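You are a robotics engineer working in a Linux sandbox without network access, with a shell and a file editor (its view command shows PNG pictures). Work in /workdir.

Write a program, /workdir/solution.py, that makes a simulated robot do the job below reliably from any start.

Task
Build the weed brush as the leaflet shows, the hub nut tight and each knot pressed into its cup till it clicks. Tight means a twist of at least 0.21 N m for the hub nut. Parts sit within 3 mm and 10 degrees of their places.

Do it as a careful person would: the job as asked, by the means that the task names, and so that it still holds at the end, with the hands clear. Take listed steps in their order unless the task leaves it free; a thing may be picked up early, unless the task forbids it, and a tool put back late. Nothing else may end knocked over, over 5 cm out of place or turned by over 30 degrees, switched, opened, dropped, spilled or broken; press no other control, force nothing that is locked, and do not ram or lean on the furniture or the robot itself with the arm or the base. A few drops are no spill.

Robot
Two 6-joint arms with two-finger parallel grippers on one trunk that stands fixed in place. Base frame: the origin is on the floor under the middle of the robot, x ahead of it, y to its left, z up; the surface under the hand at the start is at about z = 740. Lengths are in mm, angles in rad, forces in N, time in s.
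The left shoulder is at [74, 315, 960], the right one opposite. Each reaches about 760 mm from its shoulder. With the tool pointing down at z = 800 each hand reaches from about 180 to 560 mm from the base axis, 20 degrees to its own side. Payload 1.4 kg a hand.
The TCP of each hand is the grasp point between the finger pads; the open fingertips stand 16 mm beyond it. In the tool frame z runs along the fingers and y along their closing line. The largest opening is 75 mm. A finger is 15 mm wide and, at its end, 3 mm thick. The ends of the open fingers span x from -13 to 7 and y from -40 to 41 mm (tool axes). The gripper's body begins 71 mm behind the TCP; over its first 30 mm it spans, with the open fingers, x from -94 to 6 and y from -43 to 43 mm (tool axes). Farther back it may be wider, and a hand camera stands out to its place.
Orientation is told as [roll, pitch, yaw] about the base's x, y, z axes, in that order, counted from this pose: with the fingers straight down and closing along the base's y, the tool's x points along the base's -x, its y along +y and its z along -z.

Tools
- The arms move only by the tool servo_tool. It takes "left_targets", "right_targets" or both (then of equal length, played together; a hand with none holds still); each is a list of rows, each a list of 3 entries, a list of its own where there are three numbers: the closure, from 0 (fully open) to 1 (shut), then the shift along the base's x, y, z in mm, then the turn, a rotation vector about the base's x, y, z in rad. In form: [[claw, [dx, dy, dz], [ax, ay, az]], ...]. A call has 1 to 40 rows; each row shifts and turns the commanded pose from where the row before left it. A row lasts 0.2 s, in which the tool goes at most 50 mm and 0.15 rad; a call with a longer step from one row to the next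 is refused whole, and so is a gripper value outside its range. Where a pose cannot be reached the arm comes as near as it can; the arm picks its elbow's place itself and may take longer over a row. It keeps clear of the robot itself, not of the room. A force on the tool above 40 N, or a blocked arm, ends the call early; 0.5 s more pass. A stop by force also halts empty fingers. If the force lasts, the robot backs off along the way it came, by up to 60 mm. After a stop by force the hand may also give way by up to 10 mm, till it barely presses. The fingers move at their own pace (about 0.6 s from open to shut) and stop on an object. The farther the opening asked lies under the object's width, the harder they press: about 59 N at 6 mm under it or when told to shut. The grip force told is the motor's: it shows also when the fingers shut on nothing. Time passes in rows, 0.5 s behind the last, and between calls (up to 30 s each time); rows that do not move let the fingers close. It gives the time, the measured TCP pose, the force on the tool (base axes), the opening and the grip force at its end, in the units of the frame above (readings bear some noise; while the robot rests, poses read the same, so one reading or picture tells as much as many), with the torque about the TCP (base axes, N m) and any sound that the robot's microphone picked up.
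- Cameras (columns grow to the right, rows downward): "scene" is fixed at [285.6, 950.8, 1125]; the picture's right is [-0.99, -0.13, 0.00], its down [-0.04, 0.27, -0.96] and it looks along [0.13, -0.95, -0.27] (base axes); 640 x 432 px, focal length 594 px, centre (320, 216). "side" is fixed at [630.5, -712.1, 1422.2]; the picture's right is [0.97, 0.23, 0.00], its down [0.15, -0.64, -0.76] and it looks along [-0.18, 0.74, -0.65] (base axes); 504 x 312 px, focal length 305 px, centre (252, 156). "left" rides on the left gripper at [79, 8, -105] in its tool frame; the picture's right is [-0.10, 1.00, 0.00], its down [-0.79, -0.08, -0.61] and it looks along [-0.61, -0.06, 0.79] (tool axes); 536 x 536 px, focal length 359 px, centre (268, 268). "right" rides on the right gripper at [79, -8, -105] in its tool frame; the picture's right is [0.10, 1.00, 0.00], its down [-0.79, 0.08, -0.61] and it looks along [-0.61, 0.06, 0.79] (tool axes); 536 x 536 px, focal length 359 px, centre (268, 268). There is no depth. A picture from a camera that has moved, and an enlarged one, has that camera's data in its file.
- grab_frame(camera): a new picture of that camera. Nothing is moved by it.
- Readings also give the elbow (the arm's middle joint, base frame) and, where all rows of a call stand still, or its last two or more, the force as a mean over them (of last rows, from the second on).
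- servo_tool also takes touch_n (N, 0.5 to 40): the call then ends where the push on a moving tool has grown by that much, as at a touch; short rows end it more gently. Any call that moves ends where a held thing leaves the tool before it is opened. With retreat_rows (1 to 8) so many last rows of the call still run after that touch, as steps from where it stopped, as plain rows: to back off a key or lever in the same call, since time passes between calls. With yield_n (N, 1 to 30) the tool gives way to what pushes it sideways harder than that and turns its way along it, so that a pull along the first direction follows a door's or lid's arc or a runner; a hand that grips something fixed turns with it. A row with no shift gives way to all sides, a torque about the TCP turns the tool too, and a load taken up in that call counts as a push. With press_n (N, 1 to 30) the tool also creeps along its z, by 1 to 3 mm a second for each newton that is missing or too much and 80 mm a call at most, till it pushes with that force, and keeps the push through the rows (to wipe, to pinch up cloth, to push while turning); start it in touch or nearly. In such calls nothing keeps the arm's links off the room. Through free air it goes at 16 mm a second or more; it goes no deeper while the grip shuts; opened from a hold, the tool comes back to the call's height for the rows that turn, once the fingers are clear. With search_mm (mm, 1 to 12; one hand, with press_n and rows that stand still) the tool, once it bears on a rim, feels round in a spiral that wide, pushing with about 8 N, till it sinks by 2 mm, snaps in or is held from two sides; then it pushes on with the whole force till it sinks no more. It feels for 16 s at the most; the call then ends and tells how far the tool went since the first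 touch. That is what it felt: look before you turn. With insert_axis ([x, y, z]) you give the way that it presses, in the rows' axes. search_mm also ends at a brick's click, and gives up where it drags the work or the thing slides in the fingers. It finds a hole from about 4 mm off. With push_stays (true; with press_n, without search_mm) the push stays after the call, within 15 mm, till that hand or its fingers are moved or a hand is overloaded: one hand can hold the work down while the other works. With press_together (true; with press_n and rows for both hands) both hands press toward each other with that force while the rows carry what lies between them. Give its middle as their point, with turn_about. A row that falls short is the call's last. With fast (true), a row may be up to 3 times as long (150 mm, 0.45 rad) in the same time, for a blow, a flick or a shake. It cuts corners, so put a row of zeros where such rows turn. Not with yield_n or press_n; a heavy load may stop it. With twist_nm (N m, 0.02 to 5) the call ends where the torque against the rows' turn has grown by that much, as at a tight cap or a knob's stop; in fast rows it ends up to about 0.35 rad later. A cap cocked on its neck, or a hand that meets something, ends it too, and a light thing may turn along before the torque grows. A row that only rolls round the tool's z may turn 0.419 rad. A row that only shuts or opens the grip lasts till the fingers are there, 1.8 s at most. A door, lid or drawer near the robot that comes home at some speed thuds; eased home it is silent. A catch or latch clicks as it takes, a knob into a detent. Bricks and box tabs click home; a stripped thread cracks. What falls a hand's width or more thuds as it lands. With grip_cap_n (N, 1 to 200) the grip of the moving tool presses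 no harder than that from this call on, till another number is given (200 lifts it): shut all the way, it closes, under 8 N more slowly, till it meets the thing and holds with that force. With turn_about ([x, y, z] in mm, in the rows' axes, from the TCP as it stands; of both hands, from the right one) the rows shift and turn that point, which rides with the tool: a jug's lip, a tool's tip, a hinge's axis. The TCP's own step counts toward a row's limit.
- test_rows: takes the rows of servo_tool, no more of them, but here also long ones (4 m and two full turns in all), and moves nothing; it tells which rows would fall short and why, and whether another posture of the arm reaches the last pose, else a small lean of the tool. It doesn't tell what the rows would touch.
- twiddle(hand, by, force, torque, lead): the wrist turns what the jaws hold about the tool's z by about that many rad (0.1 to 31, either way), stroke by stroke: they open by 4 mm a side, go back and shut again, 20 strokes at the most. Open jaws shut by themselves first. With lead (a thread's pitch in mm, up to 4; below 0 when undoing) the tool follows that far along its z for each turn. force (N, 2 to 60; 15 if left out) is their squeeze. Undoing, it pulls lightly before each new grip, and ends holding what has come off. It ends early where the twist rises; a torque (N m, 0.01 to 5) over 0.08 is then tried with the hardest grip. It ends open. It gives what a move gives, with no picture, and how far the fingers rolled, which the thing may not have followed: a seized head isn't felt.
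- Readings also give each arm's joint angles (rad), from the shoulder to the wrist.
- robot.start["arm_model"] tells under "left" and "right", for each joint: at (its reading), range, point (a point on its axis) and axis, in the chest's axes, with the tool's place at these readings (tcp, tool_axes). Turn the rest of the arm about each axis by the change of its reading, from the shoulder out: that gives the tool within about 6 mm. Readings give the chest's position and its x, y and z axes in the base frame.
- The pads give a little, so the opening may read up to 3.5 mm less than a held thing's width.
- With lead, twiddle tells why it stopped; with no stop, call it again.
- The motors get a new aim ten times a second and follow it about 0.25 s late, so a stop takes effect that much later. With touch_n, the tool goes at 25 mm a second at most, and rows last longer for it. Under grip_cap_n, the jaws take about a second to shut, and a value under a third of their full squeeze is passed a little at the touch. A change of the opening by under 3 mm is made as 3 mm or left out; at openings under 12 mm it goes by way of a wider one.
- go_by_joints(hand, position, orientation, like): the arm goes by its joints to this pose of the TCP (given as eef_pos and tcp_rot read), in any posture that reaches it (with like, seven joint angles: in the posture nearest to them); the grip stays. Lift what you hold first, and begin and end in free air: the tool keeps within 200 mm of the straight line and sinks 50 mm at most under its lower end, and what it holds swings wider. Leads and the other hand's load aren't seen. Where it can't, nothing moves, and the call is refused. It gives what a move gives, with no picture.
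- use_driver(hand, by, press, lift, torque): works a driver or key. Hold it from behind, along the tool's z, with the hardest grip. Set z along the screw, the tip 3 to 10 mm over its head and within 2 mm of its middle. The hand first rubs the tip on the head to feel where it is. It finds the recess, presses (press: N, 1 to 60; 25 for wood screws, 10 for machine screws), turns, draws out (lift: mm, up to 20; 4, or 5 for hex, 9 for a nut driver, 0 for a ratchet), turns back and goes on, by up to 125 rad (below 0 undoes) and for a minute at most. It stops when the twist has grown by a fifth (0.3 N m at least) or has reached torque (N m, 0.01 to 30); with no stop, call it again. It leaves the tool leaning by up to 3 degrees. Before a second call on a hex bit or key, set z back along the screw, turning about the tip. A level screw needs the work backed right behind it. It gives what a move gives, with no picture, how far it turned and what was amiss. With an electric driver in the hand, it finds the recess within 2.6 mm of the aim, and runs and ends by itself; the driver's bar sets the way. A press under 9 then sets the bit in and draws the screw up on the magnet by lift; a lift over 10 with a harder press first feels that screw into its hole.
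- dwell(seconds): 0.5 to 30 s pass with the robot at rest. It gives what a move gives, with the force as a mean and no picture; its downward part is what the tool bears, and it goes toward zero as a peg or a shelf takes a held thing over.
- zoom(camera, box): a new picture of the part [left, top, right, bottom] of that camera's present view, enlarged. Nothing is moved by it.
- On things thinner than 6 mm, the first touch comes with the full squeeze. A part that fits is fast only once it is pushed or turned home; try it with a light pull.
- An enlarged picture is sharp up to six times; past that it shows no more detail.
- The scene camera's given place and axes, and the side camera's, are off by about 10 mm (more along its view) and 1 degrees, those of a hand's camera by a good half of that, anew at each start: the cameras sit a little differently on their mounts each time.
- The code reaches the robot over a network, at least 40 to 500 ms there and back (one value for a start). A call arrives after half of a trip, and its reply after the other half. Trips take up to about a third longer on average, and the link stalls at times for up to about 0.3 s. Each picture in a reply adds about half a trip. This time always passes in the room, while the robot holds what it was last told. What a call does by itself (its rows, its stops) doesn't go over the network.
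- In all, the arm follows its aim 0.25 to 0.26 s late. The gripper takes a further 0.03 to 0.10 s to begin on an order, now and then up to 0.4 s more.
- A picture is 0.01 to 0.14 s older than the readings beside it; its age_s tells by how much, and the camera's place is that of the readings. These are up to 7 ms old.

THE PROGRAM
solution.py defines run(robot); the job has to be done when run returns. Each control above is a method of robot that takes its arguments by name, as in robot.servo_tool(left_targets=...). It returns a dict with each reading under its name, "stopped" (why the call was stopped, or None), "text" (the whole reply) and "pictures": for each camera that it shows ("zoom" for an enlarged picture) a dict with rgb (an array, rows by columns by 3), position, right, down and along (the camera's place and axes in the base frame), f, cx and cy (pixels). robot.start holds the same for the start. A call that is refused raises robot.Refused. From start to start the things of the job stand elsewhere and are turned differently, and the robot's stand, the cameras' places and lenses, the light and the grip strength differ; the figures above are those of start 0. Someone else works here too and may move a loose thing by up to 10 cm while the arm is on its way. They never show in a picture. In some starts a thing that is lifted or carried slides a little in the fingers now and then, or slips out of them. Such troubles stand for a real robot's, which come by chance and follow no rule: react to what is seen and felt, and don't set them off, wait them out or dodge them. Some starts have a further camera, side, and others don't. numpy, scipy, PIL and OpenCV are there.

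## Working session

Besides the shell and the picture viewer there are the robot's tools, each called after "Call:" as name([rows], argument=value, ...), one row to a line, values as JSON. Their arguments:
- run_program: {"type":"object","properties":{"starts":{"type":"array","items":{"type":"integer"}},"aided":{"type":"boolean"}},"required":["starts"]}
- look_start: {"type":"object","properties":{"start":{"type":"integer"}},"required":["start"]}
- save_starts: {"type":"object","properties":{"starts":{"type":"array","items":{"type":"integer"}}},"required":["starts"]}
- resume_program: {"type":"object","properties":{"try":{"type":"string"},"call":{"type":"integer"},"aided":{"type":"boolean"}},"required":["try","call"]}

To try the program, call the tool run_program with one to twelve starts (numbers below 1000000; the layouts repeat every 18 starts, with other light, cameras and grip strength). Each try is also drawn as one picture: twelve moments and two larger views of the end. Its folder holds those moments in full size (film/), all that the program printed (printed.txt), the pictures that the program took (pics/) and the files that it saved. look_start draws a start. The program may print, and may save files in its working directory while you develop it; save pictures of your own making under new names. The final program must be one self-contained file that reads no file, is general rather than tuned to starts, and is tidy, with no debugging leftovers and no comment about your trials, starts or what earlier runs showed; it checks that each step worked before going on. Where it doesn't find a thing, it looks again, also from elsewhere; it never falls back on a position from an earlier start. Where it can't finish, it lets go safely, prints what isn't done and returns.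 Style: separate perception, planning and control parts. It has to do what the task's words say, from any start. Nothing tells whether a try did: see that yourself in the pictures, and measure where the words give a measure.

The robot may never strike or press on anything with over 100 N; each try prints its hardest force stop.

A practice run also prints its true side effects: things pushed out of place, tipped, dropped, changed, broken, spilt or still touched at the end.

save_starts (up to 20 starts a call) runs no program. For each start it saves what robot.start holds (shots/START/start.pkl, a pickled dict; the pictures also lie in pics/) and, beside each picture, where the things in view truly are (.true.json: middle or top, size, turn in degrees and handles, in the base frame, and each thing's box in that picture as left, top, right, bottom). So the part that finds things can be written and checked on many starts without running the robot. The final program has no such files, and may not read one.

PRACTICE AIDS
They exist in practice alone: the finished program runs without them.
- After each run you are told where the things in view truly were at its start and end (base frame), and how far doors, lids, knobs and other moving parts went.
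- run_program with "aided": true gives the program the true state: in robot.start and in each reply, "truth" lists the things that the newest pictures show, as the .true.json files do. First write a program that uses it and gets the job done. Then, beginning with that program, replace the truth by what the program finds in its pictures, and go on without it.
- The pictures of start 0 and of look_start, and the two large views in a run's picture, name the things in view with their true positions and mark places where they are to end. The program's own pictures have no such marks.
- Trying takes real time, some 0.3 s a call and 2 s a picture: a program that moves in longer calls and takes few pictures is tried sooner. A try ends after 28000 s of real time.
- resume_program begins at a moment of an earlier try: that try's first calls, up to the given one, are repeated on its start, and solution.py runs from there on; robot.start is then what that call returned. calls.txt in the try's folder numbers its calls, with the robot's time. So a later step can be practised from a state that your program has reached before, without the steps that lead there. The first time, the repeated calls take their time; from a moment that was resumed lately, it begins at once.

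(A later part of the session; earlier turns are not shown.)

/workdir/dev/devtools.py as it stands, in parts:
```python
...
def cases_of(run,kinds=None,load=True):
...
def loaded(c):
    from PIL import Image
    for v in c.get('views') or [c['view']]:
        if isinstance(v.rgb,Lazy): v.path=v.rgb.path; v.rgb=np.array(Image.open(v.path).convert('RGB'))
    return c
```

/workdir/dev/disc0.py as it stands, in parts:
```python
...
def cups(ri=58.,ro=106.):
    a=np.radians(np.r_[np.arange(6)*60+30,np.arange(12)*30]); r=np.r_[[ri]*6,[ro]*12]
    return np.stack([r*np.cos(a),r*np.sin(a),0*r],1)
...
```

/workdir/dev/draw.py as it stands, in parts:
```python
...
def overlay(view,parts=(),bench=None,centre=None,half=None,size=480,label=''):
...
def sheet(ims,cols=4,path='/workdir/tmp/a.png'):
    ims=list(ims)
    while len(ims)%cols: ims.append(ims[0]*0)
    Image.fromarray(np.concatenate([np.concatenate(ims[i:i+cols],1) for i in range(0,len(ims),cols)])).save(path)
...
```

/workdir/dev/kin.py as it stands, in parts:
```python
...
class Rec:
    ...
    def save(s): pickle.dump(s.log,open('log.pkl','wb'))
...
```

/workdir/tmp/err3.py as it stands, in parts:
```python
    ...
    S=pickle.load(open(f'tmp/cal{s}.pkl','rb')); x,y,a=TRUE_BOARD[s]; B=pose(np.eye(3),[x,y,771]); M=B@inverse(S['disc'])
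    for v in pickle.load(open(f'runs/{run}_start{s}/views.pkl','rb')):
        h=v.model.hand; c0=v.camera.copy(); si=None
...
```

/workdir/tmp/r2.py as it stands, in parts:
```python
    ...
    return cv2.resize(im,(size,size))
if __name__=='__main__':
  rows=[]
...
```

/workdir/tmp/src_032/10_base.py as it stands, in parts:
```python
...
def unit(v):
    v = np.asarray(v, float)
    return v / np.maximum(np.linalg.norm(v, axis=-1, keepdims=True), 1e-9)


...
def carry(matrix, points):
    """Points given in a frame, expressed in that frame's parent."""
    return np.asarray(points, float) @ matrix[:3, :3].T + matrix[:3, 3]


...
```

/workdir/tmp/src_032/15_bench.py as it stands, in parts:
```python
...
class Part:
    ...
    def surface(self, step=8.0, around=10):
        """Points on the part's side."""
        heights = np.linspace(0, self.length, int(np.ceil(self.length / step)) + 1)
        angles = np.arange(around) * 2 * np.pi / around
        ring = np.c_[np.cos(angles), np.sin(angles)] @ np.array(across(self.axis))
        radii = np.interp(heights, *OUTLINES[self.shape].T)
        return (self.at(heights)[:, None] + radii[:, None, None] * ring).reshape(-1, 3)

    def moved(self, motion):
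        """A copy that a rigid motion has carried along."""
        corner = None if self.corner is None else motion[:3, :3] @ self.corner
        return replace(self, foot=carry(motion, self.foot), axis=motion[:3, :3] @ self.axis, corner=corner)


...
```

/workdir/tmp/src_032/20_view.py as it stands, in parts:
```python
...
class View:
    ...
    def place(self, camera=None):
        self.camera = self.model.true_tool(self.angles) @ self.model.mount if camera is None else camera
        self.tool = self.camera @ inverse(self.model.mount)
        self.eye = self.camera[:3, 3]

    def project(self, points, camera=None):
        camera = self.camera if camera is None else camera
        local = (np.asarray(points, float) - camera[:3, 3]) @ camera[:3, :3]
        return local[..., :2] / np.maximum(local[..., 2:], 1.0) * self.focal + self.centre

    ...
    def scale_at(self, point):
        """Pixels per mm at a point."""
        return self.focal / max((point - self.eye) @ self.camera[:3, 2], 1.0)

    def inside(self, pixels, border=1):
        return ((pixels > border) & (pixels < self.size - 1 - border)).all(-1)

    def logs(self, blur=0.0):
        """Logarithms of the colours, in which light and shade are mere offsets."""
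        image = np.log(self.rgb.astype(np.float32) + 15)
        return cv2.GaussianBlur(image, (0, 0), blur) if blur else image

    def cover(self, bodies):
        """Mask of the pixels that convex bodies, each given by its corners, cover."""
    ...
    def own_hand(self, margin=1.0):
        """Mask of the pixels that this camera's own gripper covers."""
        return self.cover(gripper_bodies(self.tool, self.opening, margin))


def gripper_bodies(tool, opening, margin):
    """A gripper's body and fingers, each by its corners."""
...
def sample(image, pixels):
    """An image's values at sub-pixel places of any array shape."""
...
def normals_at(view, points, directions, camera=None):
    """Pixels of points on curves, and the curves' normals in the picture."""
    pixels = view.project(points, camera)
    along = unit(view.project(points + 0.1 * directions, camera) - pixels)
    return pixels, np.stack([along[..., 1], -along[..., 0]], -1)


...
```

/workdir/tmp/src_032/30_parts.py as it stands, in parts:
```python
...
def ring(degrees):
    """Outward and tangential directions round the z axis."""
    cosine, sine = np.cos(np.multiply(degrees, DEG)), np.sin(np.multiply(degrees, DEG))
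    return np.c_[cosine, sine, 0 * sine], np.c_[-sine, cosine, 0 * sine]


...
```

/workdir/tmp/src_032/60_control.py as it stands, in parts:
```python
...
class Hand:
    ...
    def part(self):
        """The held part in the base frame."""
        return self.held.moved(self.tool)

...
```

View /workdir/tmp/a.png

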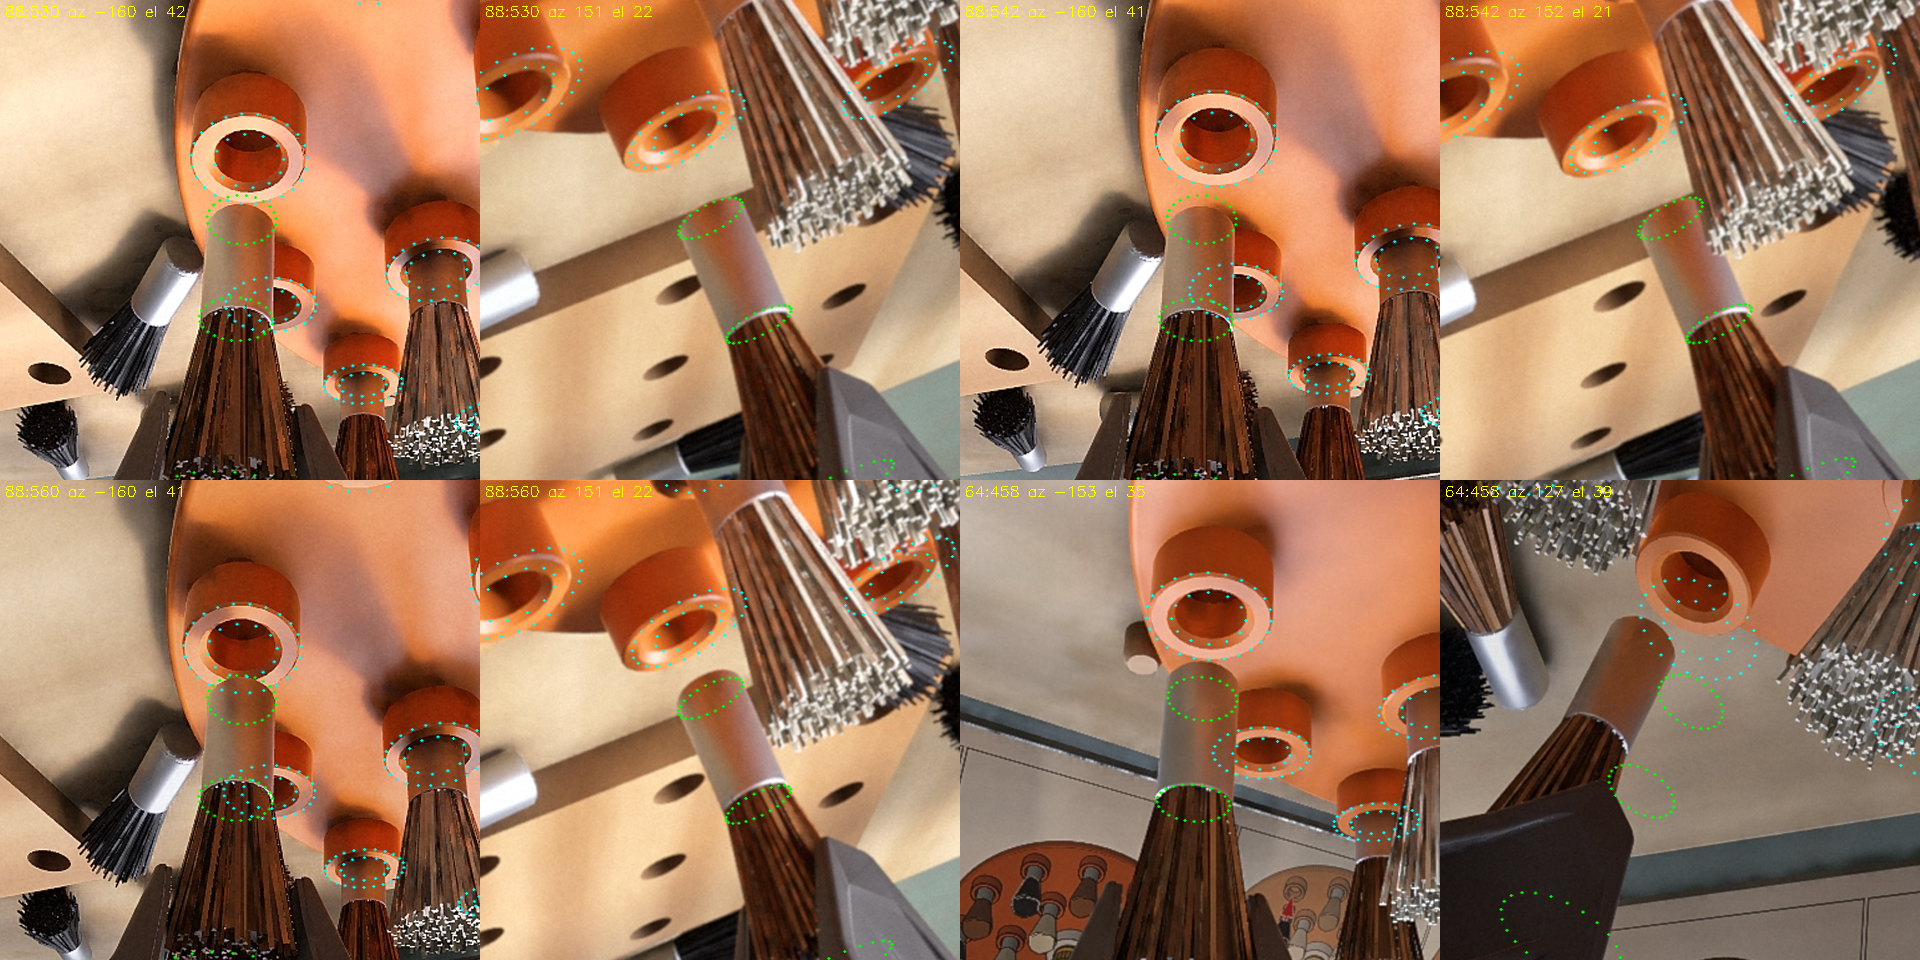

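```bash
cd /workdir; cat > tmp/r6.py <<'E'
import re,glob,numpy as np
np.set_printoptions(precision=1,suppress=True,linewidth=200)
num=lambda s:np.array([float(x) for x in s.split()])
rows=[]
for d in sorted(glob.glob('/workdir/runs/%s_*'%__import__('sys').argv[1])):
    first=False; L=open(d+'/out.txt').read().split('\n')
    for i,l in enumerate(L):
        m=re.match(r'ENTER (\w+) \[(.*?)\] lean (\d+)',l)
        if m: E=m; k=0
        if l.startswith('  inhand'): first=True; k=k+1 if 'E' in dir() else 0; kn='knot' in l
        m=re.match(r'  height (\S+) foot off \[(.*?)\] axis \[(.*?)\]',l)
        if m and first and kn:
            first=False; p=num(E[2]); b=np.array([60,300 if E[1]=='left' else -300]); r=p[:2]-b; R=np.linalg.norm(r); r/=R; e=num(m[2])
            nxt=' '.join(L[i+1:i+9]); ok='snap' in nxt
            rows.append((int(d[-2:]),k,R,int(E[3]),float(m[1]),e@r,r[0]*e[1]-r[1]*e[0],ok))
A=np.array(rows); print(len(A))
for name,s in(('first',A[A[:,1]==1]),('later',A[A[:,1]>1]),('ok',A[A[:,7]==1]),('bad',A[A[:,7]==0])): print(name,len(s),'ok',s[:,7].mean().round(2),'mean',s[:,4:7].mean(0),'sd',s[:,4:7].std(0),'pct',np.percentile(np.hypot(s[:,5],s[:,6]),[50,80,95]))
print('ok heights',np.percentile(A[A[:,7]==1,4],[0,5,25,50,75,95,100])); print('bad heights',np.sort(A[A[:,7]==0,4]))
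E
./py tmp/r6.py 032
```

```text
223
first 161 ok 0.71 mean [ 8.7  1.2 -0.1] sd [5.4 6.1 2.1] pct [1.1 2.  5.7]
later 62 ok 0.52 mean [11.7  2.  -0.4] sd [5.7 4.3 2.7] pct [ 1.2  3.9 14. ]
ok 146 ok 1.0 mean [8. 0. 0.] sd [3.  1.1 0.6] pct [0.9 1.4 2.3]
bad 77 ok 0.0 mean [12.4  4.  -0.6] sd [8.  9.  3.8] pct [ 2.3  7.7 22. ]
ok heights [ 2.8  3.7  5.3  7.1 10.8 12.3 13.3]
bad heights [-34.  -22.   -2.8   2.5   7.2   8.    9.3   9.5  10.2  10.9  11.2  11.2  11.3  11.4  11.5  11.6  11.6  11.7  11.7  11.8  11.8  11.8  11.8  11.9  12.   12.1  12.1  12.1  12.1  12.1  12.1  12.2  12.2
  12.2  12.2  12.4  12.4  12.4  12.5  12.5  12.6  12.6  12.6  12.7  12.7  12.8  12.8  12.9  12.9  13.   13.1  13.2  13.3  13.3  13.4  13.4  13.5  13.5  13.6  13.8  14.4  14.7  15.3  16.   16.5  17.
  18.3  18.7  19.2  19.2  19.9  21.4  21.6  23.5  24.1  24.6  28.7]
```

```bash
cd /workdir; cat > tmp/r7.py <<'E'
from draw import *
ims=[]
for s in (44,56,60,64):
    k=0
    for c in cases_of(f'032_start{s}',['held'],load=False):
        if len(c['views'])==2 and c['held'].shape=='knot':
            k+=1
            if k in (2,9,16):
                loaded(c); g=c['held'].moved(c['tool']); cups=carry(c['bench'].disc,CUPS); m=cups[np.linalg.norm(cups-g.foot,axis=1).argmin()]
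                for v in c['views']:
                    d=unit(v.eye-m); ims.append(overlay(v,[],None,m-4*UP,22,size=320,label=f"{s}:{c['n']} el {np.degrees(np.arcsin(d[2])):.0f} d {np.linalg.norm(v.eye-m):.0f}"))
sheet(ims,6)
E
./py tmp/r7.py
```

```text
(no output)
```

View /workdir/tmp/a.png

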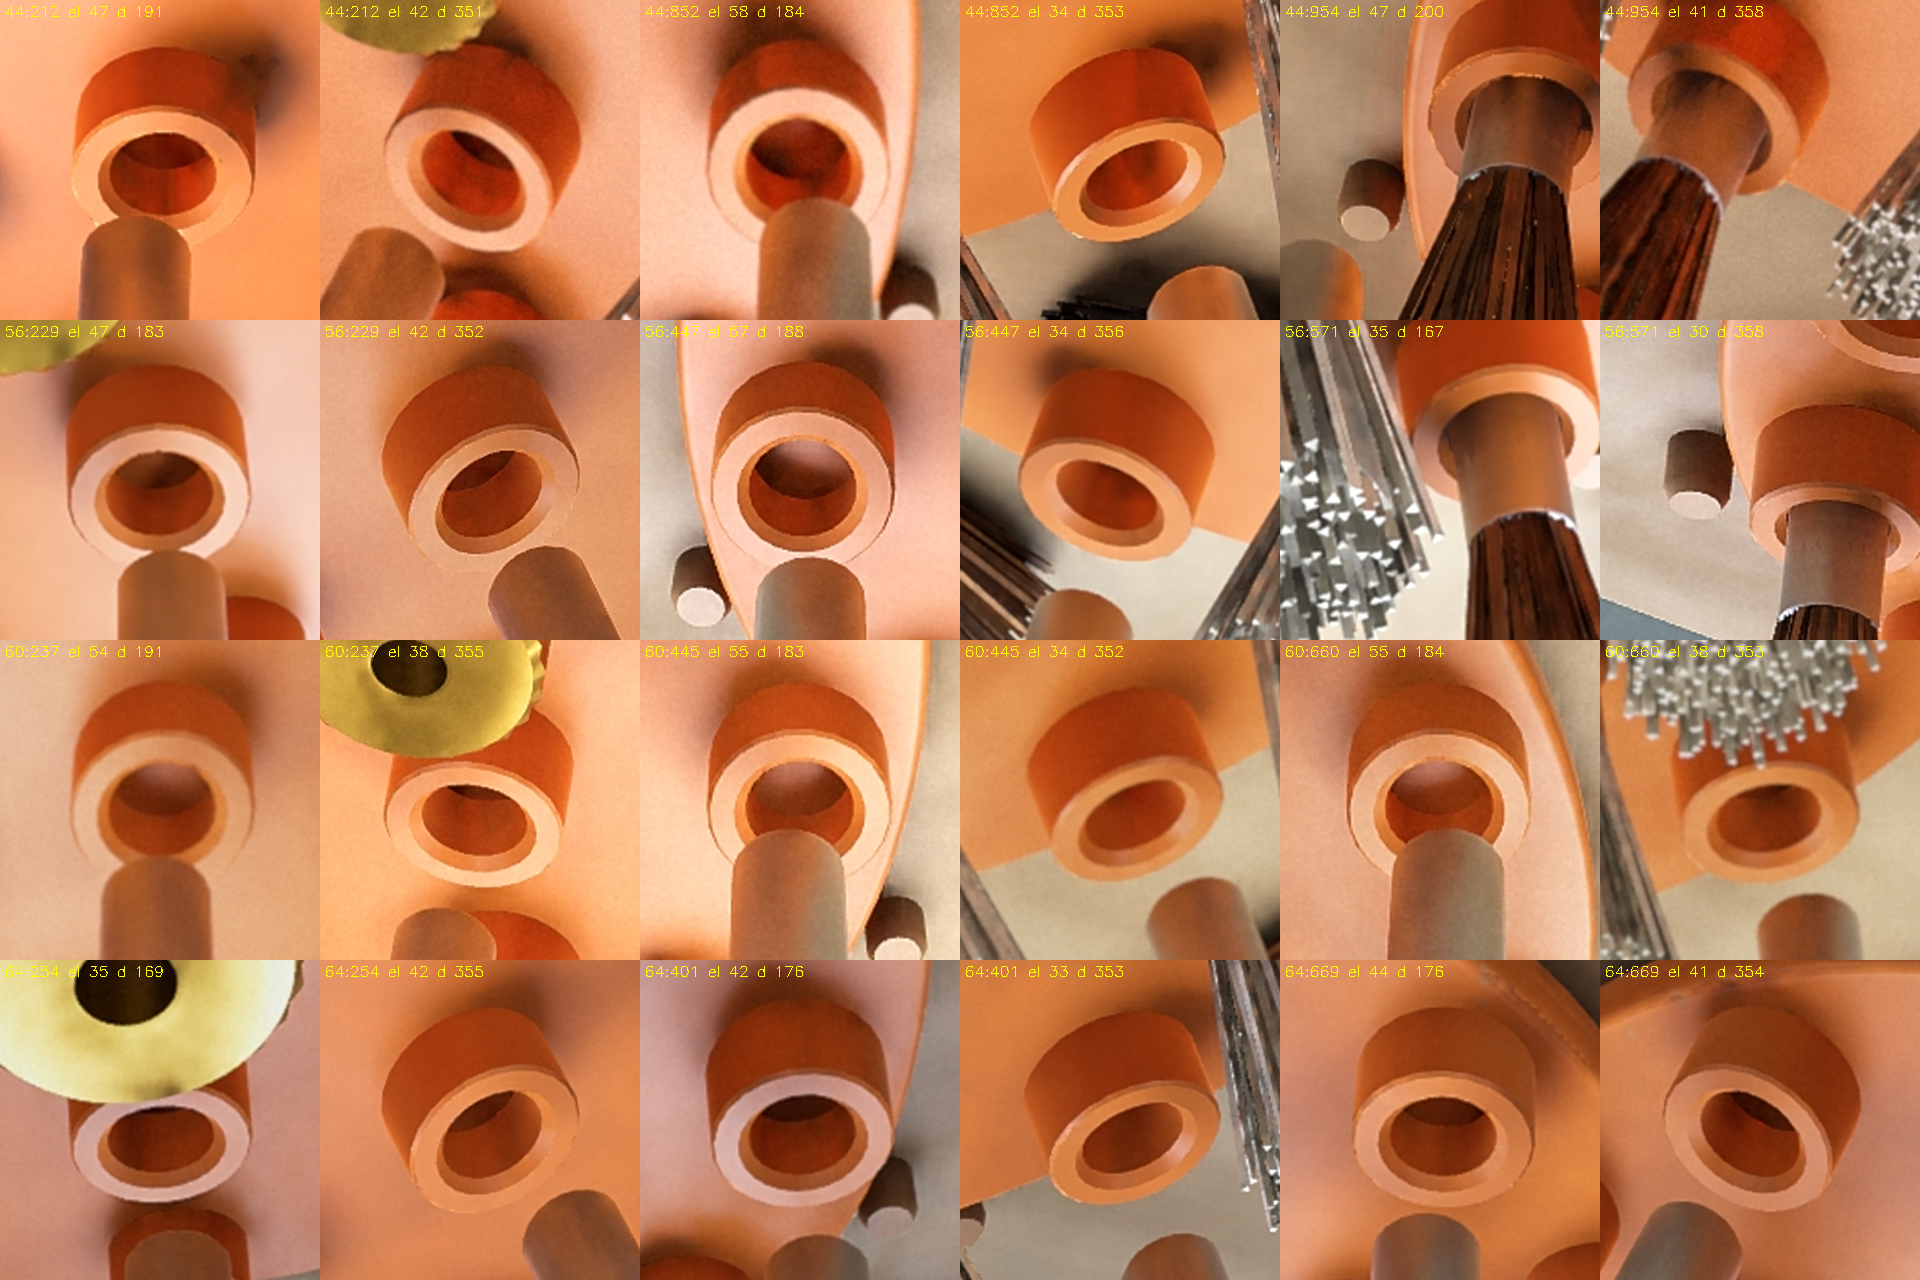

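```bash
cd /workdir; cat > tmp/cupt.py <<'E'
from draw import *
def cup_edges(eye, centre):
    """Points on the edges of a cup that face an eye, and points a little to their lighter side."""
    outward = ring(np.arange(0, 360, 10))[0]
    toward = unit((eye - centre) * [1, 1, 0])
    near, aside = outward[outward @ toward > 0.1], np.cross(toward, UP) * np.repeat([[1], [-1]], 4, axis=0)
    bore = 7.4 * outward - 1.7 * UP
    sight = (eye - centre - bore) / (eye - centre - bore)[:, 2:]
    open_ = np.linalg.norm(bore + 1.7 * sight, axis=1) < 9
    points = [12.05 * near - 0.35 * UP, 12.4 * near - CUP_HEIGHT * UP, 12.4 * aside - np.tile([3, 5.5, 8, 10.5], 2)[:, None] * UP,
              np.where(open_[:, None], bore, 9 * outward)]
    lighter = [-near, near, aside, outward]
    along = [np.cross(UP, near), np.cross(UP, near), np.tile(UP, (8, 1)), np.cross(UP, outward)]
    return centre + np.concatenate(points), np.concatenate(along), np.concatenate(lighter)

def cups_shift(view, bench, point, hiding, reach, dbg=None):
    points, along, lighter = map(np.concatenate, zip(*(cup_edges(view.eye, cup) for cup in carry(bench.disc, CUPS))))
    pixels, normals = normals_at(view, points, along)
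    normals *= np.sign(((view.project(points + lighter) - pixels) * normals).sum(1, keepdims=True))
    scale = view.scale_at(point)
    tops = [s[s[:, 2] > bench.disc[2, 3] - 6] if part.fitted else s for part in bench.parts for s in [part.surface(4.0)]]
    hidden = cv2.dilate(view.cover([t for t in tops if len(t)] + hiding), np.ones((int(3 * scale) | 1,) * 2))
    own = view.own_hand(2)
    shown = view.inside(pixels) & (sample(hidden | own, pixels) == 0)
    points, pixels, normals = points[shown], pixels[shown], normals[shown]
    if len(points) < 25: return None, 0, len(points)
    apart = np.linalg.norm((points - point)[:, :2], axis=1)
    best = np.zeros(2)
    for blur, span, step, near in ((0.7, reach, 0.5, 70), (0.3, 2.5, 0.1, 25)):
        green = view.logs(max(blur * scale, 0.6))[..., 1]
        slopes = np.stack([cv2.Sobel(green, -1, *order) * (own == 0) for order in ((1, 0), (0, 1))], -1) * np.float32(scale / 8)
        ticks = np.arange(-span, span + step / 2, step)
        shifts = best + np.stack(np.meshgrid(ticks, ticks), -1).reshape(-1, 2)
        at = pixels + scale * shifts[:, None]
        rise = (sample(slopes, at) * normals).sum(-1) * view.inside(at)
        weights = 1 / (1 + (apart / near) ** 4)
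        scores = rise / (abs(rise) + 0.05 / blur) @ weights / weights.sum()
        best = shifts[(scores - 0.1 * (shifts ** 2).sum(1) / reach ** 2).argmax()]
        if dbg is not None and near == 70:
            far = np.linalg.norm(shifts - best, axis=1) > 4; dbg['q0'] = scores.max(); dbg['second'] = scores[far].max()
    if dbg is not None: dbg.update(pixels=pixels + scale * best, w=weights.sum())
    return view.camera[:3, :2] @ best, scores.max(), len(points)

def aims(starts,run='032'):
    "two-view cases before any wrong disc turn; the watcher's camera as the model has it"
    for s in starts:
        stop={44:899,54:700,56:480,58:480}.get(s,1e9) if run=='032' else 1e9
        for c in cases_of(f'{run}_start{s}',['held'],load=False):
            if len(c['views'])==2 and c['n']<stop:
                loaded(c); g=c['guess']=c['held'].moved(c['tool']); cups=carry(c['bench'].disc,CUPS)
                c['cup']=cups[np.linalg.norm(cups-g.foot,axis=1).argmin()] if g.shape=='knot' else c['bench'].disc[:3,3]
                c['views'][1].place(); c['s']=s; yield c
ALL=(44,45,54,55,56,57,58,60,64,88)
if __name__=='__main__':
    rows=[]; odd=[]
    for c in aims(ALL):
        g=c['guess']; hiding=[g.surface(61),*gripper_bodies(c['tool'],c['opening'],2)]
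        for k,v in enumerate(c['views']):
            d={}; t=time.time(); sh,q,n=cups_shift(v,c['bench'],c['cup'],hiding,(8,22)[k],d); el=np.degrees(np.arcsin(unit(v.eye-c['cup'])[2]))
            rows.append((c['s'],c['n'],k,g.shape=='knot',el,n,d.get('w',0),q,d.get('q0',0),d.get('second',0),*(np.zeros(2) if sh is None else sh@v.camera[:3,:2]),*v.angles/DEG,time.time()-t))
            if sh is None or q<0.45 or np.linalg.norm(sh)>6 or d['second']>0.8*d['q0']:
                im=v.rgb.copy()
                for p in d.get('pixels',[]): cv2.circle(im,tuple(np.round(p).astype(int).tolist()),1,(0,255,255),-1)
                im=cv2.resize(im,(380,380)); cv2.putText(im,f"{c['s']}:{c['n']} k{k} q{q:.2f} n{n} sh{0 if sh is None else np.linalg.norm(sh):.1f} {d.get('q0',0):.2f}/{d.get('second',0):.2f}",(3,14),0,0.45,(0,255,0),1); odd.append(im)
    A=np.array(rows); np.save('tmp/cupt.npy',A); print(len(A),len(odd),A[:,-1].mean())
    for k in (0,1):
        B=A[A[:,2]==k]; print(k,'q',np.percentile(B[:,7],[0,2,5,25,50,95]),'w',np.percentile(B[:,6],[0,2,5,25,50,95]),'shift',np.percentile(np.hypot(B[:,10],B[:,11]),[50,75,90,97,100]))
    sheet(odd[:20],5); pickle.dump(odd,open('tmp/odd.pkl','wb'))
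E
grep -n "DISC_TURN 60" -B2 runs/032_start{54,56,58}/out.txt | grep zoom; time ./py tmp/cupt.py
```

```text
runs/032_start54/out.txt-1123-    #716 zoom left
runs/032_start56/out.txt-789-    #490 zoom left
runs/032_start58/out.txt-792-    #509 zoom left
462 24 0.10364664633036692
0 q [0.27 0.44 0.48 0.59 0.66 0.73] w [ 4.88  5.97  7.07 18.03 77.41 89.66] shift [0.57 0.79 1.06 1.71 2.8 ]
1 q [0.37 0.39 0.42 0.6  0.65 0.73] w [ 5.45 15.75 17.18 56.02 75.86 89.94] shift [1.1  1.5  1.91 2.42 8.8 ]
real	0m53.951s
user	0m52.178s
sys	0m4.626s
```

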